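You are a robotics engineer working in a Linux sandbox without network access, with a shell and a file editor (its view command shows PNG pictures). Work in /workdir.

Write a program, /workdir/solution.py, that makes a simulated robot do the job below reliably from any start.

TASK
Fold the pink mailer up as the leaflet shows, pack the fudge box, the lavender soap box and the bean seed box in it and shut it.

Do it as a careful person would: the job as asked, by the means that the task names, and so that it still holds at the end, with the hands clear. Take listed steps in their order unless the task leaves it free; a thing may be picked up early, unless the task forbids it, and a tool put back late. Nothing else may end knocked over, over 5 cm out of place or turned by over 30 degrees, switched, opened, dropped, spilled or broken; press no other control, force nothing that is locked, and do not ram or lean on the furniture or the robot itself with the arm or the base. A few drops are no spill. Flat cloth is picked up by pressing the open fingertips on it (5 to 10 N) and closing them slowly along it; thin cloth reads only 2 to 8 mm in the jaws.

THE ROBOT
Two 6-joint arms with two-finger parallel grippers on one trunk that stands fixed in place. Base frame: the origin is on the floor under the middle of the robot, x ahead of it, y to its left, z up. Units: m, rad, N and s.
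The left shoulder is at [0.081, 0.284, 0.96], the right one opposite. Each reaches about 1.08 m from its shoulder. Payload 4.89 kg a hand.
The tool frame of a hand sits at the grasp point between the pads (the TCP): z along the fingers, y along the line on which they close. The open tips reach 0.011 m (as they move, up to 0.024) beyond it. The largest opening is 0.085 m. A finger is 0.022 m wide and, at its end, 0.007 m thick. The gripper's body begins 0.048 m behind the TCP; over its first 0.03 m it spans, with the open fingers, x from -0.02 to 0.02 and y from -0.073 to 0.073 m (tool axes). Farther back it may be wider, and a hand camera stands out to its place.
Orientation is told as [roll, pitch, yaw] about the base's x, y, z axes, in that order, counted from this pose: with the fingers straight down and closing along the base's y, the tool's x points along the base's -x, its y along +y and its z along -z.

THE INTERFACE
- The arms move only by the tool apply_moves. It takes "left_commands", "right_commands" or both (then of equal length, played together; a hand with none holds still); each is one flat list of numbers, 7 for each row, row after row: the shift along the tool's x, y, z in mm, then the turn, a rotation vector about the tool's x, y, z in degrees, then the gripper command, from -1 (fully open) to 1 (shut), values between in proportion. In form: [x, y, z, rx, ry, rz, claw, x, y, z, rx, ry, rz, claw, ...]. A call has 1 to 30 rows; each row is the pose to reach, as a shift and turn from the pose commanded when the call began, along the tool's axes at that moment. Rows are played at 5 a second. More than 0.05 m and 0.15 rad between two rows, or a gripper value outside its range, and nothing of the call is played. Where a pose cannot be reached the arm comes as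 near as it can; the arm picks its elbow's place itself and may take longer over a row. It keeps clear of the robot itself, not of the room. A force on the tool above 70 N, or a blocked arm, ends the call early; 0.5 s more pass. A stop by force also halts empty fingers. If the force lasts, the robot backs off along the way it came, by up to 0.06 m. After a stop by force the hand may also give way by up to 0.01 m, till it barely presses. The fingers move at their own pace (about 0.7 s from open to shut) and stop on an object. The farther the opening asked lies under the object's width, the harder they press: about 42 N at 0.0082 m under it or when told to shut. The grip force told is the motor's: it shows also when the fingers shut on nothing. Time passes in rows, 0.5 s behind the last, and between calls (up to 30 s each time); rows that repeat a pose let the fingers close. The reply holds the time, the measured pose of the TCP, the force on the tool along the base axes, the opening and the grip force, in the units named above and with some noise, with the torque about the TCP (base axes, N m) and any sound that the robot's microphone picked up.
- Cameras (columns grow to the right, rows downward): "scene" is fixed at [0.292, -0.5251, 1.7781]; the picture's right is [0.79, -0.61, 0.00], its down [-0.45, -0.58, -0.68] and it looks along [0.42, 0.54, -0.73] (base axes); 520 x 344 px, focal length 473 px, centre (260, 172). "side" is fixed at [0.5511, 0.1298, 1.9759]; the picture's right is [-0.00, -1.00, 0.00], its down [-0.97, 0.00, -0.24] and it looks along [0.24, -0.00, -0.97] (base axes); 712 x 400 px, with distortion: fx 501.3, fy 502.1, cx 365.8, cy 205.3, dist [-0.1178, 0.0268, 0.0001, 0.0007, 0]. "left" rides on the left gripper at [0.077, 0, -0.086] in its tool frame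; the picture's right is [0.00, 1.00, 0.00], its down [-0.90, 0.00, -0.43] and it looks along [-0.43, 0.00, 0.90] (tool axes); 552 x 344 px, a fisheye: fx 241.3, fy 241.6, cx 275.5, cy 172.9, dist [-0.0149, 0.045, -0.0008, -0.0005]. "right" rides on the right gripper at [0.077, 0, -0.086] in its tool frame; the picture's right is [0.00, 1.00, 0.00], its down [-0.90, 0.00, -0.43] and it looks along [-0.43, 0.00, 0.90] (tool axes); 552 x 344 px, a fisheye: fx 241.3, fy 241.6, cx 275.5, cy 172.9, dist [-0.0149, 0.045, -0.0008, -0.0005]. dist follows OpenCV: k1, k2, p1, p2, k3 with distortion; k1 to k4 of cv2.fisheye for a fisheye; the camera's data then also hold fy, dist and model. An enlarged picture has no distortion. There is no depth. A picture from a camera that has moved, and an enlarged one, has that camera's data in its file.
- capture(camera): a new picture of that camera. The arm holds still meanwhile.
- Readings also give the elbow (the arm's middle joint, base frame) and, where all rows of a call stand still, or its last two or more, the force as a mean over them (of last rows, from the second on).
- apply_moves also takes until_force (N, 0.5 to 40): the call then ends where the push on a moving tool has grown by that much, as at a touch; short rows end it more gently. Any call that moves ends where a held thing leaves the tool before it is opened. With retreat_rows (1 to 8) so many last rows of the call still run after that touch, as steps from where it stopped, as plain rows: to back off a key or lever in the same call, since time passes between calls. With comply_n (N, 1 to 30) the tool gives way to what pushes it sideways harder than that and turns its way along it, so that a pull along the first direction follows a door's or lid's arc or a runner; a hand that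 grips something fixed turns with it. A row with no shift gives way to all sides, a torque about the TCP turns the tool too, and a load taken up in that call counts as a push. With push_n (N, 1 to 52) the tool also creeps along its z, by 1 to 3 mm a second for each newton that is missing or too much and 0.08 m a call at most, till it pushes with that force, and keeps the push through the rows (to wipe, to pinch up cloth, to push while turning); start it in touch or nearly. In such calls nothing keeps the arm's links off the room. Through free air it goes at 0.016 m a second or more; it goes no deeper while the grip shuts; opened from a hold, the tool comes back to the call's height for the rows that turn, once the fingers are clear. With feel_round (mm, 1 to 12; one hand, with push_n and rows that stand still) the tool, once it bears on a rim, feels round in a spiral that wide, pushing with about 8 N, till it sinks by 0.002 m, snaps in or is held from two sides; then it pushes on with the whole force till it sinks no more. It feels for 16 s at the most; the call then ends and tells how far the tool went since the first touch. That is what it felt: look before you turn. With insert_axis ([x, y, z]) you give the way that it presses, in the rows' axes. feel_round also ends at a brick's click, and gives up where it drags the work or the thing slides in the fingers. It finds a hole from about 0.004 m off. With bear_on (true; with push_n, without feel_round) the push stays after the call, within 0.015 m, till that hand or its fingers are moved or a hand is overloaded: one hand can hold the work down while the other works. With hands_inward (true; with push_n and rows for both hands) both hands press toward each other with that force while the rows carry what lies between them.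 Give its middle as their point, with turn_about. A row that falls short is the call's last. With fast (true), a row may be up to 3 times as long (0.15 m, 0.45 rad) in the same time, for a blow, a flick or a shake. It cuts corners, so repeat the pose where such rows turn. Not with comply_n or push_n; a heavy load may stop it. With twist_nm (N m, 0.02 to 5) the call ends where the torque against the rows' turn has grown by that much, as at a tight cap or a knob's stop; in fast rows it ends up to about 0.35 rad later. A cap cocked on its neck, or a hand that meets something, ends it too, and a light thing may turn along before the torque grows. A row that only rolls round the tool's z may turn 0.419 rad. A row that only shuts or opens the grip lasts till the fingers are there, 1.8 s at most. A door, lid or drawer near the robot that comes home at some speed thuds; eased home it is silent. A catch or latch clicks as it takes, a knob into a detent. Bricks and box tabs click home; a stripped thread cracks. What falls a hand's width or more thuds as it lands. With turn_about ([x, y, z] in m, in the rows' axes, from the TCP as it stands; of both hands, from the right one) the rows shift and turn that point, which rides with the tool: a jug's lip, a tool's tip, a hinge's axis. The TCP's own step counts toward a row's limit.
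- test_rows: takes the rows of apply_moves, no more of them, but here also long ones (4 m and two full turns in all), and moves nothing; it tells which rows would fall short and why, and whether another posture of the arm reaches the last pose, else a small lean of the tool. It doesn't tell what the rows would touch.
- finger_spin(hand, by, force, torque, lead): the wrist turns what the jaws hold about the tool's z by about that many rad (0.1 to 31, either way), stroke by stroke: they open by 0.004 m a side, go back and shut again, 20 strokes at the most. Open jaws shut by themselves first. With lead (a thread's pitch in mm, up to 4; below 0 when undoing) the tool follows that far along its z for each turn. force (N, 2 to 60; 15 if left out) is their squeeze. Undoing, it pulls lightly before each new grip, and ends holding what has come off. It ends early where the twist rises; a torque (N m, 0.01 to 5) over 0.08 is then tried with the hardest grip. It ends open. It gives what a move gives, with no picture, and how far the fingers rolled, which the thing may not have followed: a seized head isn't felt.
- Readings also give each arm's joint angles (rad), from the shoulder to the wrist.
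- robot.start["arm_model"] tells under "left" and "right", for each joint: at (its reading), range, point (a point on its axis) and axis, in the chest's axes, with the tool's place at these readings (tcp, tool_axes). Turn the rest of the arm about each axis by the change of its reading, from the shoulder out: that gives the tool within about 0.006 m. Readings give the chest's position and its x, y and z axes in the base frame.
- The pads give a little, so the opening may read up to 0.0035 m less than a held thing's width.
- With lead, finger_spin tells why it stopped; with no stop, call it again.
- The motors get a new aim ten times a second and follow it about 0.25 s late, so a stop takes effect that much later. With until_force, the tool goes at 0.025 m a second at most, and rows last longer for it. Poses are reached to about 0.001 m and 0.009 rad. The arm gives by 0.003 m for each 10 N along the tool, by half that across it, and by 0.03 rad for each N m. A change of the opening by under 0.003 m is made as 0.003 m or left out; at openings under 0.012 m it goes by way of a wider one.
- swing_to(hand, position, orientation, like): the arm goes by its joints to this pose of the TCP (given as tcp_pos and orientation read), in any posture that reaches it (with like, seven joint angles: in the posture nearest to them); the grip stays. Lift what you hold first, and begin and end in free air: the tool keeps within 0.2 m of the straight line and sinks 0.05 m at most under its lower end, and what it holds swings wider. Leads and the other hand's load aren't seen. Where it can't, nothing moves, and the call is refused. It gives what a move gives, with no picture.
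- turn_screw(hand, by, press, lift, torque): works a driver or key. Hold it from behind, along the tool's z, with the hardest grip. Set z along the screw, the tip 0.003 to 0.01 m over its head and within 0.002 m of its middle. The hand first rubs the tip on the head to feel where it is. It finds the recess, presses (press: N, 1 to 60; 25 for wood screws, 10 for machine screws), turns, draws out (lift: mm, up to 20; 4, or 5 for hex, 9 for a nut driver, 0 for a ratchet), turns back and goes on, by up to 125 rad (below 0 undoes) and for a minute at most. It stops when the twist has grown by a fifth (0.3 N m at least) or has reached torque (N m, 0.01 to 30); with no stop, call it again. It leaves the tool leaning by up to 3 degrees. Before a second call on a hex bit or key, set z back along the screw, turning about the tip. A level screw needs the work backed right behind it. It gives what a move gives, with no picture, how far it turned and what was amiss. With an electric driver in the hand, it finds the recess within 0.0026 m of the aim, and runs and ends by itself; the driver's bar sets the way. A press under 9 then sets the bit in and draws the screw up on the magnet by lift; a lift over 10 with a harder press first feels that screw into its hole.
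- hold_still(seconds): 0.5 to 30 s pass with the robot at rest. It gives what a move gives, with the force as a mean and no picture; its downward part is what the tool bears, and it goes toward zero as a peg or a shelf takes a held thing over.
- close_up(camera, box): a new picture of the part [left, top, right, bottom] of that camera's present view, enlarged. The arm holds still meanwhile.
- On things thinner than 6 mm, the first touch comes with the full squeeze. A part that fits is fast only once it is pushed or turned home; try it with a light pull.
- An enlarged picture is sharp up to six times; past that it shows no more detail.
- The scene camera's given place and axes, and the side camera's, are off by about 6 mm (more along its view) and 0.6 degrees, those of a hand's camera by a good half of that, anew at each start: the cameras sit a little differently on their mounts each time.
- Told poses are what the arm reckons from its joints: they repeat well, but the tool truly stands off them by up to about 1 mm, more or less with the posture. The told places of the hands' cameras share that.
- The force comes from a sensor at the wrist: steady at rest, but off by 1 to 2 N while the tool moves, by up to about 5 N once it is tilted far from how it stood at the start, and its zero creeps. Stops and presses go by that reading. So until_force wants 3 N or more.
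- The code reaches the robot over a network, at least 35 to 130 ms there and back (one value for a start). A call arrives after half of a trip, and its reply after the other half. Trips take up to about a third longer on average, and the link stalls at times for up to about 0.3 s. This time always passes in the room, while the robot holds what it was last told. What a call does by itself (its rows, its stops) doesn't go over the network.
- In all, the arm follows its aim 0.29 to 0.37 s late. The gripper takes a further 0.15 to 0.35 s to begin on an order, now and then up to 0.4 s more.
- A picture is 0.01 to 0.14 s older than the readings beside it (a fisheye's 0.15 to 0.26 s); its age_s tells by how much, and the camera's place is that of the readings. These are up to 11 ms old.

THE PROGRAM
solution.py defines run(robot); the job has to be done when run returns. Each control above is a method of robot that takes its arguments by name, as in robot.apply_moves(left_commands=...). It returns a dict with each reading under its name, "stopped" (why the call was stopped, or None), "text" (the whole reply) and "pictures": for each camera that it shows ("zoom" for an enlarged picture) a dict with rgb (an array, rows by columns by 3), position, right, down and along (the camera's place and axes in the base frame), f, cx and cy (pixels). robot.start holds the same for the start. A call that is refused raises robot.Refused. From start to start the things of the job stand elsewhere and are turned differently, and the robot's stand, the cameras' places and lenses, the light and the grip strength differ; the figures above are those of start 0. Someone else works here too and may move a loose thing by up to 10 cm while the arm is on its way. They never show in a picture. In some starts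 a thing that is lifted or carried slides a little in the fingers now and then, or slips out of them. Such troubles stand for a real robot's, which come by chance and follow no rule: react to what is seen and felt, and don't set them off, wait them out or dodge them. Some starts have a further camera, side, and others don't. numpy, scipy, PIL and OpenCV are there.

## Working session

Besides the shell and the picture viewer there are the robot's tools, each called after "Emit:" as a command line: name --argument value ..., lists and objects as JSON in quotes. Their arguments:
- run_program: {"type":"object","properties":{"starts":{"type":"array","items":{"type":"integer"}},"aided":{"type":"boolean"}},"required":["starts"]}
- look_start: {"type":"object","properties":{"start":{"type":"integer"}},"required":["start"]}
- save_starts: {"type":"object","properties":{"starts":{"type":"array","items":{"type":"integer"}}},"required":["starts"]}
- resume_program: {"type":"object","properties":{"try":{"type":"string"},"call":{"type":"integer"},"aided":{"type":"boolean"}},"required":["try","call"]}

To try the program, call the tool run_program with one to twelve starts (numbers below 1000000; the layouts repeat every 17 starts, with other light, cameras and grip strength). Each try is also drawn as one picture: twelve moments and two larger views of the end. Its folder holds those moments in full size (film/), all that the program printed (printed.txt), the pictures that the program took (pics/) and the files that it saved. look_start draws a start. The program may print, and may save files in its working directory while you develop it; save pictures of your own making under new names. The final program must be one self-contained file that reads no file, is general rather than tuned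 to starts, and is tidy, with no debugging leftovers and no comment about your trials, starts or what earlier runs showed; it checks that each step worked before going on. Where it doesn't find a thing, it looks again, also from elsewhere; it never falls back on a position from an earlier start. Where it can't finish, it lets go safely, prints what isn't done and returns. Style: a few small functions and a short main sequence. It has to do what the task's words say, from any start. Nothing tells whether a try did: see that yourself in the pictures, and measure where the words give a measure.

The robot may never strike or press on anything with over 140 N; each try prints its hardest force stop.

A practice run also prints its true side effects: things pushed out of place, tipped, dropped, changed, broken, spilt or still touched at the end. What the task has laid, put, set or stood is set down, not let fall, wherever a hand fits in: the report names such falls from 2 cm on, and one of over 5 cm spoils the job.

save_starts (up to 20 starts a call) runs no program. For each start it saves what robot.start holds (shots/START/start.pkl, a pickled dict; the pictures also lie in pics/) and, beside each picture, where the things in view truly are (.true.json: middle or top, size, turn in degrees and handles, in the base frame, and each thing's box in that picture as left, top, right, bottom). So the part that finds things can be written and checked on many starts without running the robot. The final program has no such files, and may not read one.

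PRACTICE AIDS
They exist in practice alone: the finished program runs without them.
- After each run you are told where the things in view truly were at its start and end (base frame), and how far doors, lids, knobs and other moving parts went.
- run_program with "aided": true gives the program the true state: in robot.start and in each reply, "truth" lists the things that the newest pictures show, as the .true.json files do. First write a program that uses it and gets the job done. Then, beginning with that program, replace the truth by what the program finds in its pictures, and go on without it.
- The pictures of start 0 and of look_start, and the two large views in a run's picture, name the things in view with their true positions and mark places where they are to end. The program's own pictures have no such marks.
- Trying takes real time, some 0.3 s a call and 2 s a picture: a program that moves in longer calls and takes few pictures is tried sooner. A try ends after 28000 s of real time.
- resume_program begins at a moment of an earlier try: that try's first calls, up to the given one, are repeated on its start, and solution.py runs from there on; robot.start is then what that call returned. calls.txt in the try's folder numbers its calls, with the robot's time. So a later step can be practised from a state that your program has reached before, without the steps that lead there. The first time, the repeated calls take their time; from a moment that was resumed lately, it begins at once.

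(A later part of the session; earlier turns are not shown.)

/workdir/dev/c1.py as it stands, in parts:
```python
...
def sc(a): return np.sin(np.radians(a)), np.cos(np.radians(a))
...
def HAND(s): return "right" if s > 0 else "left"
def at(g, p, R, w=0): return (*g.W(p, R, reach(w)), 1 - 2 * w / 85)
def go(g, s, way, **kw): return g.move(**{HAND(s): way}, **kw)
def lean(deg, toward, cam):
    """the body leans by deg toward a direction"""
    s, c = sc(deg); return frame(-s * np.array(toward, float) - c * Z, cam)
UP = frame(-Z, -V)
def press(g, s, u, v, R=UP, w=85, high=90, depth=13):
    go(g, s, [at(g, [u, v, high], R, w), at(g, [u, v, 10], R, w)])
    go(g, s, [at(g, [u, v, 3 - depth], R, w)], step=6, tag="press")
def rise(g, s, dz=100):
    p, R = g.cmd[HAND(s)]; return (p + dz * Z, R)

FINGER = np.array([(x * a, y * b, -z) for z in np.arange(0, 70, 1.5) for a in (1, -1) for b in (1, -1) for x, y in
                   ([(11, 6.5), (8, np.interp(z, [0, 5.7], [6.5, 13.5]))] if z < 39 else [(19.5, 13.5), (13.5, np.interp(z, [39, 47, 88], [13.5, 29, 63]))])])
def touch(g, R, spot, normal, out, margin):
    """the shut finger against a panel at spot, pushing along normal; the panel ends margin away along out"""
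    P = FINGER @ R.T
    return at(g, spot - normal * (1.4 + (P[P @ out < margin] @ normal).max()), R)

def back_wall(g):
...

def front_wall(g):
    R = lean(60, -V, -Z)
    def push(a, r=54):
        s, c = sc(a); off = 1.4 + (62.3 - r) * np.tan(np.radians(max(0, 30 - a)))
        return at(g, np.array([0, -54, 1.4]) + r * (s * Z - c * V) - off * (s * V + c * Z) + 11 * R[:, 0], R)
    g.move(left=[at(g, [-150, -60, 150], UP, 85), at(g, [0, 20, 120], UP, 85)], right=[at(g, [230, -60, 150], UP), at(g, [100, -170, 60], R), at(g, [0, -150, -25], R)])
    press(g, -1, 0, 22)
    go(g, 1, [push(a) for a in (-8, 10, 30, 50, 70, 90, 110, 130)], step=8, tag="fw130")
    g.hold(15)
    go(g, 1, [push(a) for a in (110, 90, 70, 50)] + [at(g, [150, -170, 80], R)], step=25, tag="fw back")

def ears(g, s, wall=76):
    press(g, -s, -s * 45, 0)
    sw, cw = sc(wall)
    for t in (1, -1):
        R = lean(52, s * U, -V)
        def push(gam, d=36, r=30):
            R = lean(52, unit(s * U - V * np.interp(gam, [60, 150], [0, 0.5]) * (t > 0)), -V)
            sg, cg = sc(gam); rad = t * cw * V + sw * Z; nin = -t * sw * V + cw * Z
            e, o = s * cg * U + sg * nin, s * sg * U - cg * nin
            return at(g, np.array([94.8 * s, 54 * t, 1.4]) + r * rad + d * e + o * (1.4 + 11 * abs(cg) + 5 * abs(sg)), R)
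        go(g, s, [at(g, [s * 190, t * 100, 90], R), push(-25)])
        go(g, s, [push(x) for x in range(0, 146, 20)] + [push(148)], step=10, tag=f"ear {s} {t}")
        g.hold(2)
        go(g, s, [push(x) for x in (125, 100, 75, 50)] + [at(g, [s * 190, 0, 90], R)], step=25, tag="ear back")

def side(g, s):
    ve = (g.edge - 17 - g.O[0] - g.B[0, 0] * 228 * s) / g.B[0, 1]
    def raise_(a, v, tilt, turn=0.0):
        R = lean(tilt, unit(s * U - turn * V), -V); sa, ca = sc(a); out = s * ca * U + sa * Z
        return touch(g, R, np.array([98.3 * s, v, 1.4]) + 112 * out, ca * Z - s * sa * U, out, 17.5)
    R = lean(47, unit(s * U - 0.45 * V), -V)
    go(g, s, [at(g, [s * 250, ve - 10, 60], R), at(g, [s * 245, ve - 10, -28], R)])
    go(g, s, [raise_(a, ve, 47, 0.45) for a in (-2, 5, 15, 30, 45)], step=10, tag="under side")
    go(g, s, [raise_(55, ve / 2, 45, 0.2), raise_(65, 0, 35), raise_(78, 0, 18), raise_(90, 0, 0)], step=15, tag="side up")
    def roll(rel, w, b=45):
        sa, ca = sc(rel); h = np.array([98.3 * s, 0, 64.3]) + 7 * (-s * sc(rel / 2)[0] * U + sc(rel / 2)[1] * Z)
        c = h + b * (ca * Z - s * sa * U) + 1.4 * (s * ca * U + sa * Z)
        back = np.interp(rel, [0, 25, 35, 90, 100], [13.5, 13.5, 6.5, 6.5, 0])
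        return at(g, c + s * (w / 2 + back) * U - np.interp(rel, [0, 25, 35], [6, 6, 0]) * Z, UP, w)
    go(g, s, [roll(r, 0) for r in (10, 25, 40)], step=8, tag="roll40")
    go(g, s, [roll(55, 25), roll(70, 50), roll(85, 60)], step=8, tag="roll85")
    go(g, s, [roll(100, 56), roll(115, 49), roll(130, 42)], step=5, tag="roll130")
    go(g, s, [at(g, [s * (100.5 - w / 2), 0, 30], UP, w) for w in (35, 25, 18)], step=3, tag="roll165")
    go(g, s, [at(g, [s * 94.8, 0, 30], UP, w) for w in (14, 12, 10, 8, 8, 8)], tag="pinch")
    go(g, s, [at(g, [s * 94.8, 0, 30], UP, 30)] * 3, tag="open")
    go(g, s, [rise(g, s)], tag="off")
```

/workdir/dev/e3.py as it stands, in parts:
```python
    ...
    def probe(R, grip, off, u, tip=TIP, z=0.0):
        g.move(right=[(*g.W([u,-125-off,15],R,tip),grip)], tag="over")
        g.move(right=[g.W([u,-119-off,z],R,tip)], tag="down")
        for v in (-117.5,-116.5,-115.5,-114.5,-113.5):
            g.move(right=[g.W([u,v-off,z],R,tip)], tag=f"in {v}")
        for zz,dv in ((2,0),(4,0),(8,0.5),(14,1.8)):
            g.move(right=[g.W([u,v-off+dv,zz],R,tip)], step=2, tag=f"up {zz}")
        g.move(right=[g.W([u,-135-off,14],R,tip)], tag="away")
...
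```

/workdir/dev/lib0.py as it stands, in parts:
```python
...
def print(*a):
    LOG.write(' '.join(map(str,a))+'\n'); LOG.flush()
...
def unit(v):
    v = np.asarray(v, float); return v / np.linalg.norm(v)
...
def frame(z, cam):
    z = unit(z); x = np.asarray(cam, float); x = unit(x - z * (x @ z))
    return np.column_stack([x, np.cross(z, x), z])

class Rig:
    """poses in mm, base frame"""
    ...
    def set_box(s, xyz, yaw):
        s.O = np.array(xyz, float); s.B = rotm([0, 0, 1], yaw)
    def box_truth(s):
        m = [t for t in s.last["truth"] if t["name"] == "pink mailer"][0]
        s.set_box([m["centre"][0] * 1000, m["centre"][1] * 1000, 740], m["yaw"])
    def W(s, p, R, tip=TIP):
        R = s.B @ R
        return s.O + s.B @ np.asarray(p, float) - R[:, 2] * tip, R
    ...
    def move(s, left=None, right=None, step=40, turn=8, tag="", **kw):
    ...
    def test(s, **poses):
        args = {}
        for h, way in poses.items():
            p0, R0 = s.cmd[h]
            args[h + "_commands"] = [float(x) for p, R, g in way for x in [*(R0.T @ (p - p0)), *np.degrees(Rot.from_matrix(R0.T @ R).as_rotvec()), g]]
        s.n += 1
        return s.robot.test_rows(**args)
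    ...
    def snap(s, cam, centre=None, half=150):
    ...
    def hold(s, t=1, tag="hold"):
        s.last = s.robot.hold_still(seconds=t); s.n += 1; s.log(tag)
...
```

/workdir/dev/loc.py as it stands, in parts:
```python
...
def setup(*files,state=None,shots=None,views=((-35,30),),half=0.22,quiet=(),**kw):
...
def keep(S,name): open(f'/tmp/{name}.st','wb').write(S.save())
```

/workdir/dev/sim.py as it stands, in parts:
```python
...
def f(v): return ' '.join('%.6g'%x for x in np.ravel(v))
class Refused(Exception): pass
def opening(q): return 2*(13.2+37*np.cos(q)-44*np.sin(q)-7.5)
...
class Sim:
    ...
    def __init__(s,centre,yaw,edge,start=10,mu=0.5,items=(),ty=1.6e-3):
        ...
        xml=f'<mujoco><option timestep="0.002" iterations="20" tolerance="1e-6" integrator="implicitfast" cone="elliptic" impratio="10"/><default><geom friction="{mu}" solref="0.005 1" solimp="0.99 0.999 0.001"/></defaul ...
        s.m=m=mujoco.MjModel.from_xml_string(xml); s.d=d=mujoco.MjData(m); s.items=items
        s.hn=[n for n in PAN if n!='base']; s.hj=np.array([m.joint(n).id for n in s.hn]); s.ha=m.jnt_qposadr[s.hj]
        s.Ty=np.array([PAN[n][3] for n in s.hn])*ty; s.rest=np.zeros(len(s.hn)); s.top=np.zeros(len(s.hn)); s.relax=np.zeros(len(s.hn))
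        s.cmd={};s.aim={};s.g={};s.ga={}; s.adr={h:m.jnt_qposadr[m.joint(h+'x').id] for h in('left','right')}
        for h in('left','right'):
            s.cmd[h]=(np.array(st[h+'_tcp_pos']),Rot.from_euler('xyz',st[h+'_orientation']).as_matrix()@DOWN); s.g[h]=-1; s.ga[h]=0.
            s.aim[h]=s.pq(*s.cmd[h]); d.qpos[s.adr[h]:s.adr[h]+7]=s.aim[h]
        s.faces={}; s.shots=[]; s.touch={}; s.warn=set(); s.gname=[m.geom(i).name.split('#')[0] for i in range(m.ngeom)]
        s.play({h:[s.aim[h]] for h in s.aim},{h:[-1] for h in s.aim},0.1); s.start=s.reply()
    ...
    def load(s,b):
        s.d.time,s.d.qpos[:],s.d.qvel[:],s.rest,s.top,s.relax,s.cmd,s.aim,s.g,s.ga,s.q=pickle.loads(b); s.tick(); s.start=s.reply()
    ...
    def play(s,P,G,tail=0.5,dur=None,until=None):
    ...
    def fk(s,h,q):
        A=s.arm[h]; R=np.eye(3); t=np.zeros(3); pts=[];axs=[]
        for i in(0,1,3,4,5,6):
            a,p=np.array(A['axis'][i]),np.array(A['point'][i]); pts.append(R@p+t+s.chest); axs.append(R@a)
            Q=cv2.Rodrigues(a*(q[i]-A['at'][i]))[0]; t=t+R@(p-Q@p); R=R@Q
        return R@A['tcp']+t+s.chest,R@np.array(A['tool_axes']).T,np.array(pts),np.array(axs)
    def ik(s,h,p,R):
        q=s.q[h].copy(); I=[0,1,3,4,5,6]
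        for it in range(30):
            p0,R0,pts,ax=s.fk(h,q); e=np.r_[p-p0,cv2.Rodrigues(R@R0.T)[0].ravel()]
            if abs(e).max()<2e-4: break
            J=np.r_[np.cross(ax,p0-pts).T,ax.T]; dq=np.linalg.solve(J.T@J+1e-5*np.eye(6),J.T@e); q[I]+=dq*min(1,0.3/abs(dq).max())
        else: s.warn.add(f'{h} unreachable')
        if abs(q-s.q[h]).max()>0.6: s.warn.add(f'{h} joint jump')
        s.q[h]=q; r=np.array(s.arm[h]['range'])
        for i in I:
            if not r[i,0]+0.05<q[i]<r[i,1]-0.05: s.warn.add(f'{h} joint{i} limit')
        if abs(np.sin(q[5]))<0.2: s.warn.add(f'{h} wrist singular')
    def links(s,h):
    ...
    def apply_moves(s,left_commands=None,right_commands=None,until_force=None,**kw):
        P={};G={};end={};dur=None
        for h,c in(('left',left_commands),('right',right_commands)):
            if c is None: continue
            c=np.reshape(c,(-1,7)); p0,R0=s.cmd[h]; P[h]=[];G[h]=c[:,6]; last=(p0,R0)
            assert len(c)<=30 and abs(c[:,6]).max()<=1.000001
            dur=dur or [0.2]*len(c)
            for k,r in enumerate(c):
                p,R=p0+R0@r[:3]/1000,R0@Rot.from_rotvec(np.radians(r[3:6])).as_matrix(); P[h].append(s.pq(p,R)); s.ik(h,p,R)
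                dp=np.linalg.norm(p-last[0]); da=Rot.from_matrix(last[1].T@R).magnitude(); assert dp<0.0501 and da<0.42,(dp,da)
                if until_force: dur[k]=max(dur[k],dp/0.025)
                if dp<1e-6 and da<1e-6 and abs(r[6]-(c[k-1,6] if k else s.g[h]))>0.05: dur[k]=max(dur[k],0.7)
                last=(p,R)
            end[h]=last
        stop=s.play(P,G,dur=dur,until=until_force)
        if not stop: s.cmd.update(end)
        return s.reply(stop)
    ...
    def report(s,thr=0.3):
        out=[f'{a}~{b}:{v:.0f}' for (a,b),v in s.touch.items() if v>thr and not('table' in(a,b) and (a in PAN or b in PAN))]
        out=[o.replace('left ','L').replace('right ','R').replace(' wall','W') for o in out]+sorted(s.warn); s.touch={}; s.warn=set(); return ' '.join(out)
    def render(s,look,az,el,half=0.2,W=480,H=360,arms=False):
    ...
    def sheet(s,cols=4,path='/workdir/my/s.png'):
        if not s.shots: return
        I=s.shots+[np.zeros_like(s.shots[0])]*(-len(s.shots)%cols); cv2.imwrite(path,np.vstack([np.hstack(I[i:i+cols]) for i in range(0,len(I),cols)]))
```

```bash
cd /workdir/dev; python3 - <<'E'
s=open('c1.py').read()
a=s.index('def front_wall'); b=s.index('def ears')
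s=s[:a]+'''def front_wall(g):
    R = lean(55, unit(0.6 * U - V), -Z)
    def push(a, r=50):
        s, c = sc(a); out = s * Z - c * V
        return touch(g, R, np.array([25, -54, 1.4]) + r * out, s * V + c * Z, out, 62.3 - r)
    g.move(left=[at(g, [-150, -60, 150], UP, 85), at(g, [0, 20, 120], UP, 85)], right=[at(g, [230, -60, 150], UP), at(g, [120, -150, 60], R), at(g, [50, -140, -25], R)])
    press(g, -1, 0, 22)
    go(g, 1, [push(a) for a in (-8, 10, 30, 50, 70, 90, 110, 130)], step=8, tag="fw130")
    g.hold(15)
    go(g, 1, [push(a) for a in (110, 90, 70, 50)] + [at(g, [150, -150, 80], R)], step=25, tag="fw back")

'''+s[b:]
open('c1.py','w').write(s)
E
cat > /tmp/t.py <<'E'
import sys; sys.path.insert(0,'/workdir/dev')
from loc import *
ns,S,g=setup('c1.py',state='bw',shots='fw130|ear 1|under side|side up|roll130|pinch',views=((-35,30),))
globals().update(ns)
front_wall(g); keep(S,'fw')
go(g,-1,[rise(g,-1)]); ears(g,1); keep(S,'ears1')
go(g,-1,[rise(g,-1)]); press(g,-1,-100,0); keep(S,'pre_side')
side(g,1)
S.sheet(4)
E
time python3 /tmp/t.py 2>&1 | cut -c1-330
```

```text
press t=45 lF[ 0.   0.  32.2] box[0.  0.  1.4] y-89.6 t0 BW=74 | base~Lpad:32
fw130 t=53 rF[ 0.2 -7.2  1.6] box[0.1 0.2 1.4] y-89.5 t0 FW=124 BW=74 | base~Lpad:34 frontW~Rcoupler:15 frontW~Rpad:7
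hold t=68 lF[-0.   0.6 31.4] rF[ 0.1 -6.5  1.5] box[0.1 0.3 1.4] y-89.5 t0 FW=124 BW=74 | 
fw back t=70 rF[0. 0. 0.] box[0.1 0.3 1.4] y-89.5 t0 FW=74 BW=74 | base~Lpad:31 frontW~Rpad:6
press t=74 lF[ 0.1 -0.  32.2] box[0.1 0.3 1.4] y-89.5 t0 FW=74 BW=75 | base~Lpad:32
ear 1 1 t=81 rF[ 2.6 -0.6  0.7] box[-0.1  0.2  1.4] y-89.5 t0 FW=74 BW=71 RBE=132 | base~Lpad:32 Rback ear~Rpad:5
hold t=83 lF[ 0.3 -0.1 31.5] rF[ 2.5 -0.6  0.7] box[-0.1  0.2  1.4] y-89.5 t0 FW=74 BW=71 RBE=132 | 
ear back t=85 rF[0. 0. 0.] box[-0.1  0.2  1.4] y-89.5 t0 FW=74 BW=75 RBE=74 | base~Lpad:32 Rback ear~Rpad:3
ear 1 -1 t=90 rF[2.5 0.8 0.7] box[-0.3  0.5  1.4] y-89.5 t0 FW=69 BW=75 RFE=137 RBE=74 | base~Lpad:31 Rfront ear~Rpad:4
hold t=92 lF[ 0.   0.  31.3] rF[2.3 0.8 0.7] box[-0.3  0.5  1.4] y-89.5 t0 FW=69 BW=75 RFE=137 RBE=74 | 
ear back t=95 rF[0. 0. 0.] box[-0.4  0.5  1.4] y-89.5 t0 FW=74 BW=75 RFE=77 RBE=74 | base~Lpad:31 Rfront ear~Rpad:3
press t=98 lF[-0.4 -0.  32.2] box[-0.4  0.5  1.4] y-89.5 t0 FW=74 BW=75 RFE=77 RBE=74 | base~Lpad:26 LouterW~Lpad:16
under side t=106 rF[ 0.6 -0.1 -1.4] box[-0.4  0.8  1.4] y-89.3 t0 FW=74 BW=75 RFE=77 RBE=74 ROW=37 RWT=6 RIW=5 | base~Lpad:16 LouterW~Lpad:16 Rbackbox~table:27 Rbacking~RinnerW:2
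side up t=109 rF[ 1.4 -0.3 -0.3] box[-0.4  1.   1.4] y-89.2 t0 FW=72 BW=73 RFE=86 RBE=86 ROW=82 RWT=6 RIW=5 | base~Lpad:22 Rbacking~RinnerW:18 LouterW~Lpad:17 Rback ear~RouterW:0 Rfront ear~RouterW:0
roll40 t=111 rF[ 3.1 -0.   0.3] box[-0.5  1.   1.4] y-89.2 t0 FW=73 BW=74 RFE=95 RBE=96 ROW=92 RWT=20 RIW=11 | base~Lpad:16 Rfront ear~RouterW:2 Rback ear~RouterW:2 Rbacking~RinnerW:3 LouterW~Lpad:15
roll85 t=112 rF[-0.  -0.1  2.8] box[-0.5  1.   1.4] y-89.2 t0 FW=73 BW=74 RFE=88 RBE=88 ROW=86 RWT=73 RIW=11 | base~Lpad:16 Rfront ear~RouterW:2 Rback ear~RouterW:2 Rbacking~RinnerW:3 LouterW~Lpad:16 Rfront ear~Rwall top:3 Rback ear~Rwall top:4 RinnerW~Rpad:3
roll130 t=115 rF[ 2.  -0.1  5.1] box[-0.5  1.   1.4] y-89.2 t0 FW=74 BW=74 RFE=93 RBE=92 ROW=90 RWT=75 RIW=53 | base~Lpad:17 Rfront ear~RouterW:0 Rback ear~RouterW:0 RinnerW~Rpad:4 LouterW~Lpad:26 Rfront ear~Rwall top:5 Rback ear~Rwall top:5 RouterW~Rpad:7
roll165 t=117 rF[-0.  -0.   1.8] box[-0.5  1.   1.4] y-89.3 t0 FW=74 BW=75 RFE=89 RBE=89 ROW=89 RWT=73 RIW=94 | base~Lpad:16 Rfront ear~Rwall top:5 Rback ear~Rwall top:5 RouterW~Rpad:13 RinnerW~Rpad:6 LouterW~Lpad:15 Rfront ear~RinnerW:2 Rback ear~RouterW:1 Rfront ear~RouterW:0 Rback ear~RinnerW:1
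pinch t=118 rF[ 1.2 -0.1  0.9] box[-0.5  0.9  1.4] y-89.3 t0 FW=74 BW=75 RFE=89 RBE=89 ROW=89 RWT=71 RIW=110 | base~Lpad:16 Rfront ear~Rwall top:11 Rfront ear~RinnerW:5 Rback ear~Rwall top:7 Rback ear~RinnerW:5 RouterW~Rpad:9 RinnerW~Rpad:8 LouterW~Lpad:15 Rback ear~RouterW:1
open t=120 rF[-2.2 -0.   1.8] box[-0.5  0.9  1.4] y-89.3 t0 FW=74 BW=75 RFE=88 RBE=89 ROW=88 RWT=67 RIW=94 | base~Lpad:16 Rfront ear~RouterW:1 Rfront ear~Rwall top:6 Rfront ear~RinnerW:2 Rback ear~RouterW:1 Rback ear~Rwall top:2 Rback ear~RinnerW:2 RinnerW~Rpad:4 LouterW~Lpad:15
off t=121 rF[0. 0. 0.] box[-0.5  0.9  1.4] y-89.3 t0 FW=74 BW=75 RFE=77 RBE=75 ROW=51 RWT=42 RIW=63 | base~Lpad:16 Rfront ear~RouterW:2 Rfront ear~RinnerW:4 Rback ear~RouterW:2 Rback ear~RinnerW:3 RinnerW~Rpad:4 LouterW~Lpad:15
real	0m9.552s
user	0m9.173s
sys	0m0.191s
```

```bash
cd /workdir/dev; python3 - <<'E'
s=open('c1.py').read()
s=s.replace('''def touch(g, R, spot, normal, out, margin):''','''def touch(g, R, spot, normal, out, margin, length=70):''').replace("P = FINGER @ R.T","P = FINGER[FINGER[:, 2] > -length] @ R.T").replace("ca * Z - s * sa * U, out, 17.5)","ca * Z - s * sa * U, out, 17.5, 39)")
s=s.replace("[s * 245, ve - 10, -28]","[s * 245, ve - 10, -35]")
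open('c1.py','w').write(s)
E
cat > /tmp/t.py <<'E'
import sys; sys.path.insert(0,'/workdir/dev')
from loc import *
ns,S,g=setup('c1.py',state='pre_side',shots='fw130|ear 1|under side|side up|roll130|pinch',views=((-35,30),))
globals().update(ns)
side(g,1)
S.sheet(4)
E
time python3 /tmp/t.py 2>&1 | cut -c1-230 | head -3
cat > e13.py <<'E'
def main(robot):
    g = Rig(robot); g.set_box([597, 32, 740], -90); g.edge = 565
    front_wall(g); g.box_truth()
    go(g,-1,[rise(g,-1)]); ears(g,1); g.box_truth(); g.snap("scene",[0,0,50],200)
    go(g,-1,[rise(g,-1)]); press(g,-1,-100,0); g.box_truth()
    side(g,1); g.snap("right"); g.snap("scene",[60,0,50],130)
E
./mk lib0.py c1.py e13.py
```

```text
under side t=104 rF[ 0.6 -0.1 -1.4] box[-0.   0.4  1.4] y-89.2 t0 FW=74 BW=75 RFE=77 RBE=74 ROW=37 RWT=6 RIW=5 | base~Lpad:19 LouterW~Lpad:16 Rbacking~RinnerW:4
side up t=107 rF[ 1.4 -0.3 -0.3] box[-0.   0.6  1.4] y-89.1 t0 FW=72 BW=73 RFE=86 RBE=86 ROW=82 RWT=6 RIW=5 | base~Lpad:16 Rbacking~RinnerW:2 LouterW~Lpad:15 Rback ear~RouterW:0 Rfront ear~RouterW:0
roll40 t=109 rF[ 3.1 -0.   0.4] box[-0.   0.6  1.4] y-89.1 t0 FW=73 BW=74 RFE=95 RBE=96 ROW=92 RWT=20 RIW=11 | base~Lpad:16 Rfront ear~RouterW:2 Rback ear~RouterW:2 Rbacking~RinnerW:3 LouterW~Lpad:15 Rfront ear~Rwall top:0
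real	0m2.618s
user	0m2.680s
sys	0m0.077s
```

Emit:
resume_program --try "016_start10" --call 15 --aided true

```text
start 10: the program ran to its end; ended at 56 s after 1 calls; force stops 0; side effects: none; picture: runs/018_start10/film.png
truly, at the start (base frame, m): pink mailer middle [0.731, 0.028, 0.741], turned -87.0 degrees; fudge box middle [0.695, 0.374, 0.749], turned 166.0 degrees; pink mailer inside top [0.735, 0.028, 0.743], turned -87.0 degrees; lavender soap box middle [0.653, -0.233, 0.749], turned 126.0 degrees; bean seed box middle [0.785, -0.421, 0.749], turned -78.0 degrees; pink mailer left inner wall middle [0.721, 0.227, 0.741], turned to 0.0 degrees (shut 90.0, open 0.0); pink mailer left front ear middle [0.641, 0.142, 0.741], turned to -0.0 degrees (shut 90.0, open 0.0); pink mailer left wall top middle [0.722, 0.192, 0.741], turned to 0.0 degrees (shut 90.0, open 0.0); pink mailer left outer wall middle [0.724, 0.158, 0.741], turned to -0.0 degrees (shut 90.0, open 0.0); pink mailer left back ear middle [0.809, 0.151, 0.741], turned to 0.0 degrees (shut 90.0, open 0.0); pink mailer front wall middle [0.646, 0.023, 0.741], turned to 0.0 degrees (shut 90.0, open 0.0); pink mailer right inner wall middle [0.742, -0.171, 0.741], turned to 0.0 degrees (shut 90.0, open 0.0); pink mailer right front ear middle [0.654, -0.095, 0.741], turned to -0.0 degrees (shut 90.0, open 0.0); pink mailer right wall top middle [0.74, -0.137, 0.741], turned to 0.0 degrees (shut 90.0, open 0.0); pink mailer right outer wall middle [0.738, -0.102, 0.741], turned to -0.0 degrees (shut 90.0, open 0.0); pink mailer back wall middle [0.817, 0.032, 0.741], turned to -0.0 degrees (shut 90.0, open 0.0)
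truly, at the end (base frame, m): pink mailer middle [0.597, 0.032, 0.741], turned -90.0 degrees; fudge box middle [0.695, 0.374, 0.749], turned 166.0 degrees; pink mailer inside top [0.601, 0.032, 0.743], turned -90.0 degrees; lavender soap box middle [0.648, -0.236, 0.749], turned 136.0 degrees; bean seed box middle [0.785, -0.421, 0.749], turned -78.0 degrees; pink mailer lid middle [0.684, 0.032, 0.852], turned to 1.2 degrees (shut 90.0, open 0.0); pink mailer right front ear middle [0.513, -0.087, 0.741], turned to 0.0 degrees (shut 90.0, open 0.0); pink mailer tuck flap middle [0.706, 0.032, 0.929], turned to 1.5 degrees (shut 90.0, open 0.0); pink mailer back wall middle [0.66, 0.032, 0.772], turned to 72.7 degrees (shut 90.0, open 0.0); pink mailer right lid wing middle [0.684, -0.078, 0.852], turned to 0.0 degrees (shut 90.0, open 0.0); pink mailer left lid wing middle [0.684, 0.142, 0.852], turned to 0.0 degrees (shut 90.0, open 0.0); pink mailer front wall middle [0.512, 0.032, 0.741], turned to -1.0 degrees (shut 90.0, open 0.0); pink mailer right back ear middle [0.66, -0.087, 0.77], turned to 0.0 degrees (shut 90.0, open 0.0); pink mailer left back ear middle [0.66, 0.151, 0.77], turned to 0.0 degrees (shut 90.0, open 0.0); pink mailer right outer wall middle [0.597, -0.098, 0.742], turned to 0.0 degrees (shut 90.0, open 0.0); pink mailer right wall top middle [0.597, -0.133, 0.742], turned to -0.0 degrees (shut 90.0, open 0.0)
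truly, parts that move: pink mailer left inner wall turns from 90 (shut) to 0 (open) degrees: 0 at the start, 0 to 0 on the way, 0 at the end; pink mailer left front ear turns from 90 (shut) to 0 (open) degrees: -0 at the start, -0 to -0 on the way, 0 at the end; pink mailer left wall top turns from 90 (shut) to 0 (open) degrees: 0 at the start, 0 to 0 on the way, 0 at the end; pink mailer left outer wall turns from 90 (shut) to 0 (open) degrees: -0 at the start, -0 to -0 on the way, 0 at the end; pink mailer left back ear turns from 90 (shut) to 0 (open) degrees: 0 at the start, 0 to 0 on the way, 0 at the end; pink mailer front wall turns from 90 (shut) to 0 (open) degrees: 0 at the start, -1 to 0 on the way, -1 at the end; pink mailer right inner wall turns from 90 (shut) to 0 (open) degrees: 0 at the start, 0 to 0 on the way, 0 at the end; pink mailer right front ear turns from 90 (shut) to 0 (open) degrees: -0 at the start, -0 to -0 on the way, 0 at the end
```

```bash
cd /workdir; dev/last 330
```

```text
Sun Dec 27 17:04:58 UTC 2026
runs/018_start10
#1  t=56/11 | l [ -0.3  19.9 107.9] e[-0.3 -0.1  0.7] F[-0.4 -0.5  0.2] op85.1 | r [  94.6 -146.6   27.2] e[44.5 -6.5 52. ] F[ 0.3 -2.4 -0.1] | box[0. 0. 1.] yaw-90.0 tilt0 L=1 TF=2 BW=73 FW=-1
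time: 55.6
left_tcp_pos: [0.6169, 0.0323, 0.8719]
left_orientation: [0.0, -0.002, 0.002]
left_contact_force: [-0.5, 0.4, 0.2]
left_torque: [-0.06, -0.08, 0.0]
left_opening: 0.0851
left_finger_force: 0.0
left_joint angles: [0.41, 0.572, 0.0, 1.545, 2.117, 1.571, 0.412]
left_elbow: [0.268, 0.322, 1.3169]
right_tcp_pos: [0.4335, -0.0727, 0.7809]
right_orientation: [0.0, -0.962, 0.541]
right_contact_force: [-2.4, -0.3, -0.1]
right_torque: [0.02, -0.2, -0.09]
right_opening: 0.0
right_finger_force: 26
STOPPED fell short
023_zoom.png 
```

View /workdir/runs/018_start10/film.png

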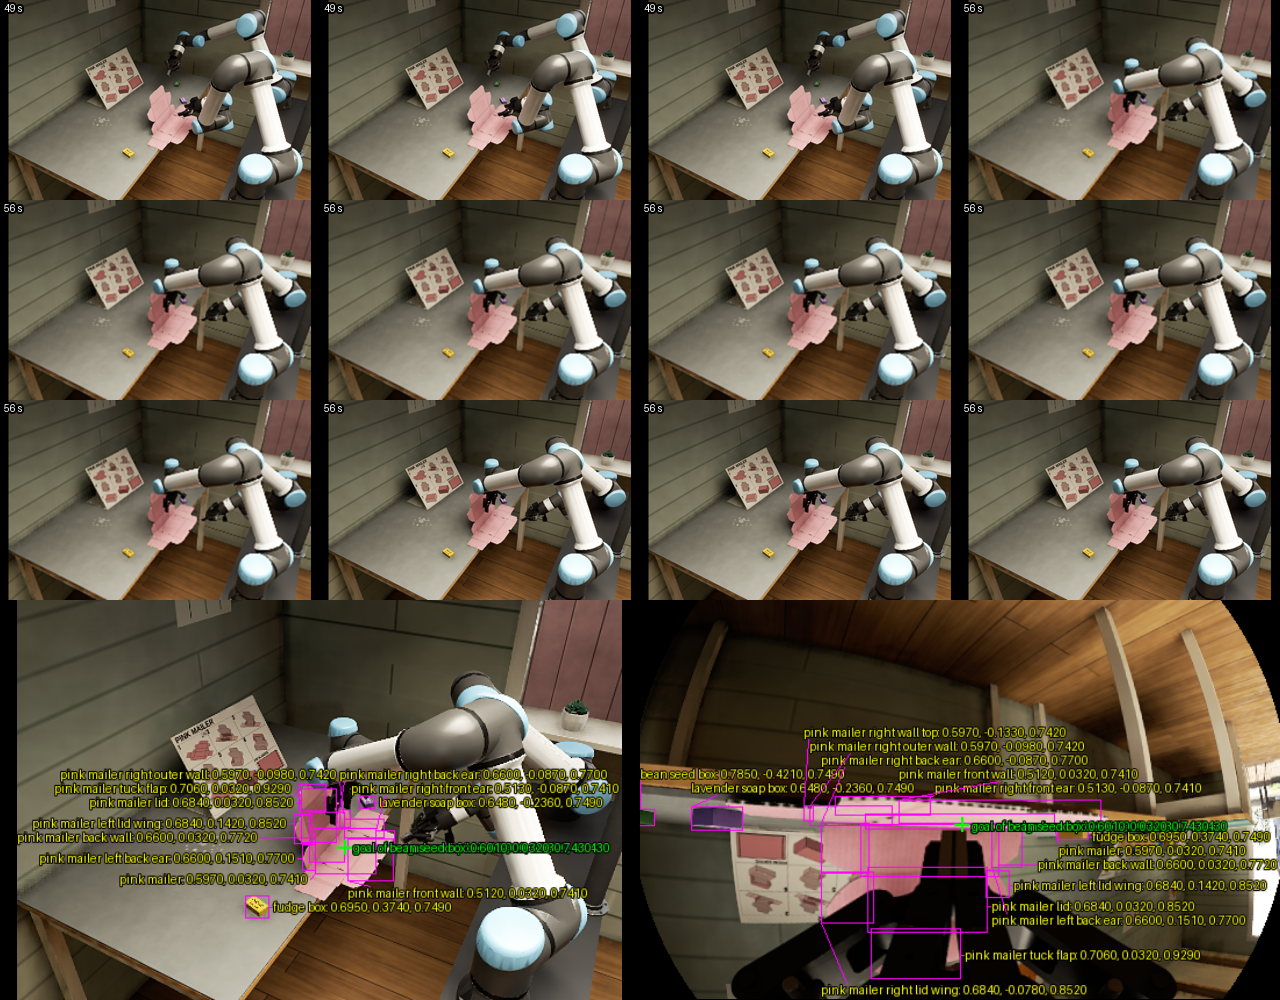

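```bash
cd /workdir/dev; cat > e14.py <<'E'
def main(robot):
    g = Rig(robot); g.set_box([600, 0, 740], -90); out=[]
    rng=np.random.default_rng(0)
    for i in range(90):
        s = 1 if i%3 else -1
        ln=rng.uniform(25,70); az=rng.uniform(0,60); z=rng.uniform(-50,80); u=s*rng.uniform(0,250)
        R=lean(ln,unit(sc(az)[0]*s*U-sc(az)[1]*V),[-Z,-V,Z][i%2 if az>25 else 0])
        way=[at(g,[s*250,0,150],R),at(g,[u,20,z],R)]+[at(g,[u,20-10*k,z],R) for k in range(1,28)]
        try: r=g.test(**{HAND(s):way})
        except robot.Refused as e: print('refused',e); continue
        out.append(dict(h=HAND(s),way=[(p.tolist(),R.tolist()) for p,R,_ in way],text=r['text']))
    json.dump(out,open('probe.json','w'))
E
./mk lib0.py c1.py e14.py
```

```text
(no output)
```

Emit:
run_program --starts '[10]'

```text
start 10: the program ran to its end; ended at 8 s after 90 calls; force stops 0; side effects: none; picture: runs/019_start10/film.png
truly, at the start (base frame, m): pink mailer middle [0.731, 0.028, 0.741], turned -87.0 degrees; fudge box middle [0.695, 0.374, 0.749], turned 166.0 degrees; pink mailer inside top [0.735, 0.028, 0.743], turned -87.0 degrees; lavender soap box middle [0.653, -0.233, 0.749], turned 126.0 degrees; bean seed box middle [0.785, -0.421, 0.749], turned -78.0 degrees; pink mailer left inner wall middle [0.721, 0.227, 0.741], turned to 0.0 degrees (shut 90.0, open 0.0); pink mailer left front ear middle [0.641, 0.142, 0.741], turned to -0.0 degrees (shut 90.0, open 0.0); pink mailer left wall top middle [0.722, 0.192, 0.741], turned to 0.0 degrees (shut 90.0, open 0.0); pink mailer left outer wall middle [0.724, 0.158, 0.741], turned to -0.0 degrees (shut 90.0, open 0.0); pink mailer left back ear middle [0.809, 0.151, 0.741],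 turned to 0.0 degrees (shut 90.0, open 0.0); pink mailer front wall middle [0.646, 0.023, 0.741], turned to 0.0 degrees (shut 90.0, open 0.0); pink mailer right inner wall middle [0.742, -0.171, 0.741], turned to 0.0 degrees (shut 90.0, open 0.0); pink mailer right front ear middle [0.654, -0.095, 0.741], turned to -0.0 degrees (shut 90.0, open 0.0); pink mailer right wall top middle [0.74, -0.137, 0.741], turned to 0.0 degrees (shut 90.0, open 0.0); pink mailer right outer wall middle [0.738, -0.102, 0.741], turned to -0.0 degrees (shut 90.0, open 0.0); pink mailer back wall middle [0.817, 0.032, 0.741], turned to -0.0 degrees (shut 90.0, open 0.0)
truly, at the end (base frame, m): pink mailer middle [0.731, 0.028, 0.741], turned -87.0 degrees; fudge box middle [0.695, 0.374, 0.749], turned 166.0 degrees; pink mailer inside top [0.735, 0.028, 0.743], turned -87.0 degrees; lavender soap box middle [0.653, -0.233, 0.749], turned 126.0 degrees; bean seed box middle [0.785, -0.421, 0.749], turned -78.0 degrees; pink mailer left inner wall middle [0.721, 0.227, 0.741], turned to 0.0 degrees (shut 90.0, open 0.0); pink mailer left front ear middle [0.641, 0.142, 0.741], turned to -0.0 degrees (shut 90.0, open 0.0); pink mailer left wall top middle [0.722, 0.192, 0.741], turned to 0.0 degrees (shut 90.0, open 0.0); pink mailer left outer wall middle [0.724, 0.158, 0.741], turned to -0.0 degrees (shut 90.0, open 0.0); pink mailer left back ear middle [0.809, 0.151, 0.741], turned to 0.0 degrees (shut 90.0, open 0.0); pink mailer front wall middle [0.646, 0.023, 0.741], turned to 0.0 degrees (shut 90.0, open 0.0); pink mailer right inner wall middle [0.742, -0.171, 0.741], turned to 0.0 degrees (shut 90.0, open 0.0); pink mailer right front ear middle [0.654, -0.095, 0.741], turned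 to -0.0 degrees (shut 90.0, open 0.0); pink mailer right wall top middle [0.74, -0.137, 0.741], turned to 0.0 degrees (shut 90.0, open 0.0); pink mailer right outer wall middle [0.738, -0.102, 0.741], turned to -0.0 degrees (shut 90.0, open 0.0); pink mailer back wall middle [0.817, 0.032, 0.741], turned to -0.0 degrees (shut 90.0, open 0.0)
truly, parts that move: pink mailer left inner wall turns from 90 (shut) to 0 (open) degrees: 0 at the start, 0 to 0 on the way, 0 at the end; pink mailer left front ear turns from 90 (shut) to 0 (open) degrees: -0 at the start, -0 to -0 on the way, -0 at the end; pink mailer left wall top turns from 90 (shut) to 0 (open) degrees: 0 at the start, 0 to 0 on the way, 0 at the end; pink mailer left outer wall turns from 90 (shut) to 0 (open) degrees: -0 at the start, -0 to -0 on the way, -0 at the end; pink mailer left back ear turns from 90 (shut) to 0 (open) degrees: 0 at the start, 0 to 0 on the way, 0 at the end; pink mailer front wall turns from 90 (shut) to 0 (open) degrees: 0 at the start, 0 to 0 on the way, 0 at the end; pink mailer right inner wall turns from 90 (shut) to 0 (open) degrees: 0 at the start, 0 to 0 on the way, 0 at the end; pink mailer right front ear turns from 90 (shut) to 0 (open) degrees: -0 at the start, -0 to -0 on the way, -0 at the end
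```

```bash
cd /workdir; dev/last 200; python3 -c "
import json,glob
P=json.load(open(sorted(glob.glob('runs/*/probe.json'))[-1]))
import re,collections
print(len(P))
for p in P[:6]: print(p['text'][:260])
print(collections.Counter(re.sub(r'[-0-9., \[\]]+',' ',p['text'].split(';')[0]) for p in P))
"
```

```text
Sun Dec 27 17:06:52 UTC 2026
runs/019_start10
90
left hand would fall short: row 18, 19, 20, 21, 22, 23, 24, 25, 26, 27, 28, 29 (row 18: the arm would meet the robot's body; short by 0.011 m and 0.0 rad; no clear posture reaches the last pose from here; it does with the tool turned by [0.14, 0.506, 0.0] rad 
right hand would fall short: row 17, 18, 19, 20, 21, 22, 23, 24, 25, 26, 27, 28, 29 (row 17: the arm would meet the robot's body; short by 0.01 m and 0.0 rad; no clear posture reaches the last pose from here; it does with the tool turned by [-0.157, 0.175, 0.1
every row is in reach
left hand would fall short: row 15, 16, 17, 18, 19, 20, 21, 22, 23, 24, 25, 26, 27, 28, 29 (row 15: the arm would meet the robot's body; short by 0.004 m and 0.0 rad; no clear posture reaches the last pose from here; it does with the tool turned by [-0.07, 0.1
right hand would fall short: row 18, 19, 20, 21, 22, 23, 24, 25, 26, 27, 28, 29 (row 18: joint 4 at its end (1 is at the shoulder); short by 0.012 m and 0.017 rad; no clear posture reaches the last pose from here; it does with the tool turned by [-0.035, 0.192
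every row is in reach
Counter({"right hand would fall short: row (row : the arm would meet the robot's body": 44, "left hand would fall short: row (row : the arm would meet the robot's body": 19, 'every row is in reach': 19, 'right hand would fall short: row (row : joint at its end ( is at the shoulder)': 4, 'left hand would fall short: row (row : joint at its end ( is at the shoulder)': 4})
```

```bash
cd /workdir; cat > /tmp/t.py <<'E'
import sys,json,re; sys.path.insert(0,'/workdir/dev')
from sim import *
from scipy.spatial.transform import Slerp
S=Sim((595,20),-90,565); q0={h:S.q[h].copy() for h in S.q}; c0=dict(S.cmd)
P=json.load(open('/workdir/runs/019_start10/probe.json')); D=[]
for p in P:
    h=p['h']; S.q[h]=q0[h].copy()
    m=re.search(r"\(row (\d+): the arm would meet the robot's body; short by ([0-9.]+) m",p['text'])
    if not m: continue
    k=int(m.group(1))-1
    if k<2: continue
    way=[c0[h]]+[(np.array(a)/1000,np.array(b)) for a,b in p['way'][:k+1]]
    way[-1]=(way[-1][0]+[float(m.group(2)),0,0],way[-1][1])
    for (a,Ra),(b,Rb) in zip(way,way[1:]):
        sl=Slerp([0,1],Rot.from_matrix([Ra,Rb]))
        for t in np.linspace(0,1,8 if np.linalg.norm(a-b)>0.02 else 2)[1:]: S.ik(h,a+(b-a)*t,sl(t).as_matrix())
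    pp,R,Pt,A=S.fk(h,S.q[h]); D.append((h,Pt,A,pp,R))
np.set_printoptions(precision=0,suppress=True,linewidth=200)
D.sort(key=lambda d:d[1][4][2])
for h,Pt,A,pp,R in D[::2]: print(h[0],Pt[3]*1000,Pt[4]*1000,Pt[5]*1000,pp*1000)
pickle.dump(D,open('/tmp/D.pk','wb'))
E
python3 /tmp/t.py
```

```text
r [ 290. -174.  720.] [199. -85. 720.] [324. -38. 767.] [453. -21. 709.]
l [229. 472. 768.] [271. 352. 768.] [405. 325. 806.] [515. 260. 745.]
r [ 229. -458.  771.] [ 262. -335.  771.] [ 393. -292.  802.] [ 488. -206.  739.]
l [245. 378. 778.] [221. 254. 778.] [355. 215. 805.] [466. 176. 726.]
r [ 258. -357.  798.] [ 224. -235.  798.] [ 346. -165.  811.] [429. -91. 723.]
r [ 247. -378.  804.] [ 223. -253.  804.] [ 338. -173.  825.] [408. -76. 748.]
r [ 278. -302.  807.] [ 220. -189.  807.] [ 356. -154.  823.] [ 469. -145.  737.]
r [ 229. -430.  815.] [ 242. -304.  815.] [ 375. -267.  844.] [ 481. -207.  771.]
l [303. 170. 816.] [213.  80. 816.] [338.  35. 866.] [468.  18. 812.]
l [284. 268. 819.] [216. 161. 819.] [337.  95. 852.] [445.  41. 779.]
r [ 228. -416.  822.] [ 230. -289.  822.] [ 361. -235.  814.] [ 432. -158.  718.]
r [ 244. -374.  825.] [ 218. -250.  825.] [ 343. -183.  826.] [ 417. -110.  730.]
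r [ 225. -466.  828.] [ 264. -346.  828.] [ 400. -315.  854.] [ 501. -241.  787.]
l [228. 428. 837.] [239. 301. 837.] [368. 263. 881.] [481. 202. 819.]
l [297. 180. 841.] [209.  89. 841.] [338.  31. 846.] [447.  20. 756.]
r [ 224. -373.  849.] [ 194. -250.  849.] [ 317. -184.  873.] [ 408. -110.  793.]
r [ 265. -271.  853.] [ 194. -166.  853.] [ 328. -130.  878.] [ 448. -129.  802.]
l [225. 455. 855.] [256. 332. 855.] [390. 307. 893.] [505. 253. 828.]
l [224. 454. 857.] [255. 331. 857.] [387. 299. 817.] [443. 219. 713.]
r [ 222. -422.  870.] [ 229. -295.  870.] [ 359. -246.  842.] [ 416. -169.  737.]
r [ 214. -457.  883.] [ 250. -335.  883.] [ 386. -301.  865.] [ 457. -218.  775.]
l [209. 399. 892.] [197. 272. 892.] [320. 205. 873.] [374. 121. 772.]
r [ 202. -407.  905.] [ 197. -280.  905.] [ 337. -260.  909.] [ 437. -235.  811.]
r [ 200. -432.  910.] [ 218. -306.  910.] [ 354. -286.  880.] [ 427. -241.  767.]
r [ 199. -394.  917.] [ 182. -268.  917.] [ 309. -226.  872.] [ 362. -183.  747.]
r [ 201. -394.  922.] [ 184. -268.  922.] [ 311. -206.  921.] [ 385. -132.  825.]
l [201. 385. 931.] [176. 261. 931.] [297. 187. 925.] [358. 104. 828.]
r [ 208. -454.  947.] [ 242. -332.  947.] [ 372. -316.  892.] [ 424. -257.  774.]
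l [193. 362. 953.] [148. 243. 953.] [278. 188. 942.] [361. 147. 834.]
r [ 206. -383.  985.] [ 180. -258.  985.] [ 302. -210.  933.] [ 347. -169.  805.]
l [ 201.  435. 1009.] [ 221.  310. 1009.] [344. 280. 947.] [383. 216. 826.]
r [ 187. -437. 1036.] [ 211. -312. 1036.] [ 333. -296.  967.] [ 372. -248.  839.]
```

```bash
cd /workdir/dev; python3 - <<'E'
s=open('sim.py').read()
s=s.replace('''        if abs(np.sin(q[5]))<0.2''','''        W=pts[2:4]; gap=(W[:,0]-np.interp(W[:,2],[0.85,0.92],[0.227,0.205])).min()
        if gap<0.012: s.body[h]=min(s.body.get(h,1),gap)
        if abs(np.sin(q[5]))<0.2''')
s=s.replace("s.warn=set(); s.gname","s.warn=set(); s.body={}; s.gname")
s=s.replace("+sorted(s.warn); s.touch={};","+sorted(s.warn)+[f'!!{h} GAP {v*1000:.0f}' for h,v in s.body.items()]; s.body={}; s.touch={};")
s=s.replace('''        stop=s.play(P,G,dur=dur,until=until_force)''','''        for k in range(len(dur)):
            Ls=[]
            for h in('left','right'):
                p,R,Pt,A=s.fk(h,Q[h][k] if h in Q else s.q[h]); z=R[:,2]
                segs=[(Pt[2],Pt[3],0.05),(Pt[3]+(Pt[3]-Pt[4])*0.1,Pt[4],0.045),(Pt[4],p-z*0.242,0.045),(p-z*0.27,p-z*0.11,0.041),(p-z*0.1+R[:,0]*0.08,p-z*0.1-R[:,0]*0.04,0.022),(p-z*.08+R[:,1]*0.05,p-z*.08-R[:,1]*0.05,0.02)]
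                Ls.append(np.array([np.r_[a+(b-a)*t,r] for a,b,r in segs for t in np.linspace(0,1,12)]))
            gap=(np.linalg.norm(Ls[0][:,None,:3]-Ls[1][None,:,:3],axis=2)-Ls[0][:,None,3]-Ls[1][None,:,3]).min()
            if gap<0.012: s.body['arms']=min(s.body.get('arms',1),gap)
        stop=s.play(P,G,dur=dur,until=until_force)''')
s=s.replace("P={};G={};end={};dur=None","P={};G={};end={};dur=None;Q={}").replace("s.ik(h,p,R)\n","s.ik(h,p,R); Q.setdefault(h,[]).append(s.q[h])\n")
open('sim.py','w').write(s)
s=open('c1.py').read()
s=s.replace("R = lean(55, unit(0.6 * U - V), -Z)","R = lean(52, unit(1.3 * U - V), -V)").replace("np.array([25, -54, 1.4]) + r * out, s * V + c * Z, out, 62.3 - r)","np.array([25, -54, 1.4]) + r * out, s * V + c * Z, out, 62.3 - r, 39)")
open('c1.py','w').write(s)
E
cat > /tmp/t.py <<'E'
import sys; sys.path.insert(0,'/workdir/dev')
from loc import *
ns,S,g=setup('c1.py',shots='fw130|ear 1|under side|side up|roll130|pinch',views=((-35,30),))
globals().update(ns)
back_wall(g); keep(S,'bw')
front_wall(g); keep(S,'fw')
go(g,-1,[rise(g,-1)]); ears(g,1); keep(S,'ears1')
go(g,-1,[rise(g,-1)]); press(g,-1,-100,0); keep(S,'pre_side')
side(g,1)
S.sheet(4)
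E
time python3 /tmp/t.py 2>&1 | grep -E '!!|fw|limit|unreach' | cut -c1-330
```

```text
ready t=4 lF[0. 0. 0.] rF[0. 0. 0.] box[-0.   0.   1.4] y-90.0 t0  | !!left GAP -94 !!right GAP -75
bw135 t=18 rF[0.  1.3 0.5] box[-0.6 -0.1  1.4] y-89.5 t0 BW=128 L=8 | base~Lpad:29 Rbacking~tuck:2 Rpad~tuck:1 !!right GAP -9
bw back t=36 rF[0. 0. 0.] box[-0.5 -0.1  1.4] y-89.6 t0 BW=75 | base~Lpad:29 Rpad~tuck:1 Rbacking~tuck:1 !!right GAP -7
press t=45 lF[-0.  -0.  32.2] box[-0.5 -0.1  1.4] y-89.6 t0 BW=74 | base~Lpad:32 !!left GAP -53 !!right GAP -90
fw130 t=51 rF[-0.4 -5.8  0.5] box[-1.2  5.2  1.4] y-88.6 t0 FW=121 BW=75 | base~Lpad:33 Lbackbox~lid:0 frontW~Rlink:11 frontW~Rcoupler:4 frontW~Rpad:6
fw back t=69 rF[0. 0. 0.] box[-1.2  5.2  1.4] y-88.6 t0 FW=72 BW=75 | base~Lpad:31 frontW~Rpad:5
ear 1 -1 t=88 rF[2.6 1.  0.8] box[-1.4  5.3  1.4] y-88.6 t0 FW=65 BW=75 RFE=141 RBE=71 | base~Lpad:31 Rfront ear~Rpad:6 !!right GAP -16
real	0m14.504s
user	0m13.871s
sys	0m0.151s
```

```bash
cd /workdir/dev; python3 - <<'E'
s=open('sim.py').read()
s=s.replace('''W=pts[2:4]; gap=(W[:,0]-np.interp(W[:,2],[0.85,0.92],[0.227,0.205])).min()''','''W=pts[3:5]; gap=bodygap(W,h)''')
s=s.replace("class Refused(","""def bodygap(W,h):
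    a=np.hypot(np.maximum(W[:,0]-0.16,0),np.maximum(W[:,2]-0.83,0))-0.062
    b=np.hypot(np.hypot(W[:,0]-0.06,abs(W[:,1])-0.42),np.maximum(W[:,2]-1.02,0))-0.145
    return min(a.min(),b.min())
class Refused(""")
open('sim.py','w').write(s)
s=open('c1.py').read()
s=s.replace("R = lean(52, unit(1.3 * U - V), -V)","R = lean(50, unit(0.9 * U - V), -Z)").replace("at(g, [120, -150, 60], R), at(g, [50, -140, -25], R)]","at(g, [90, -135, 60], R), at(g, [40, -130, 10], R), at(g, [30, -128, -22], R)]").replace("[150, -150, 80]","[150, -130, 90]")
open('c1.py','w').write(s)
E
python3 - <<'E'
import sys; sys.path.insert(0,'/workdir/dev')
from sim import *
D=pickle.load(open('/tmp/D.pk','rb')); print(np.round([bodygap(d[1][3:5],d[0])*1000 for d in D]))
E
time python3 /tmp/t.py 2>&1 | grep -E '!!|fw|limit|unreach' | cut -c1-330
```

```text
[-23.  -9.   7.  -3.   7.  -4.  -1.  -6.   2.  -1.   1.  -4.  -2.   3.
   7.   2.  -9.  -9.  -6.  -6.   6.  -4.  -4.  -4.   3. -10.   7. -12.
 -12.   2. -23. -23. -21. -27.   8. -24.   8. -26.  12.  15.  14.   9.
   5.  -6.  -2.  -1.  -4.  -4.  -3.  -1.  -2.   3.  -0.   2.   7.   0.
   1.   5.   5.   4.  -3.  -3. -16.]
fw130 t=51 rF[-0.1 -6.   1.1] box[-0.6  1.3  1.4] y-89.4 t0 FW=122 BW=74 | base~Lpad:32 Lbackbox~lid:1 frontW~Rcoupler:13 frontW~Rpad:7
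fw back t=69 rF[0. 0. 0.] box[-0.6  1.3  1.4] y-89.4 t0 FW=73 BW=74 | base~Lpad:32 frontW~Rpad:4
real	0m12.817s
user	0m12.522s
sys	0m0.116s
```

```bash
cd /workdir/dev; python3 - <<'E'
s=open('c1.py').read()
s=s.replace("R = lean(50, unit(0.9 * U - V), -Z)","R = flat(lean(50, unit(0.8 * U - V), -Z), U)")
s=s.replace("UP = frame(","def flat(R, axis):\n    x = np.cross(axis, R[:, 2]); return frame(R[:, 2], x * np.sign(x @ R[:, 0]))\nUP = frame(")
open('c1.py','w').write(s)
E
time python3 /tmp/t.py 2>&1 | grep -E '!!|fw|limit|unreach' | cut -c1-330; ./mk lib0.py c1.py e13.py
```

```text
fw130 t=51 rF[-0.1 -5.1  0.8] box[-0.7  1.   1.4] y-89.2 t0 FW=126 BW=74 | base~Lpad:34 frontW~Rlink:18 frontW~Rpad:6
fw back t=68 rF[0. 0. 0.] box[-0.7  1.   1.4] y-89.2 t0 FW=75 BW=74 | base~Lpad:31 frontW~Rpad:4
real	0m11.484s
user	0m11.498s
sys	0m0.070s
```

```bash
cd /workdir/dev; sed -i 's/def push(a, r=50):/def push(a, r=53):/; s/62.3 - r, 39)/62.3 - r, 60)/' c1.py; python3 /tmp/t.py 2>&1 | grep -E '!!|fw|limit|unreach' | cut -c1-330; ./mk lib0.py c1.py e13.py
```

```text
fw130 t=52 rF[-0.1 -4.8  0.9] box[-0.4  0.7  1.4] y-89.4 t0 FW=126 BW=74 | base~Lpad:40 frontW~Rlink:10 frontW~Rpad:6
fw back t=69 rF[0. 0. 0.] box[-0.4  0.7  1.4] y-89.4 t0 FW=75 BW=74 | base~Lpad:31 frontW~Rpad:4
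```

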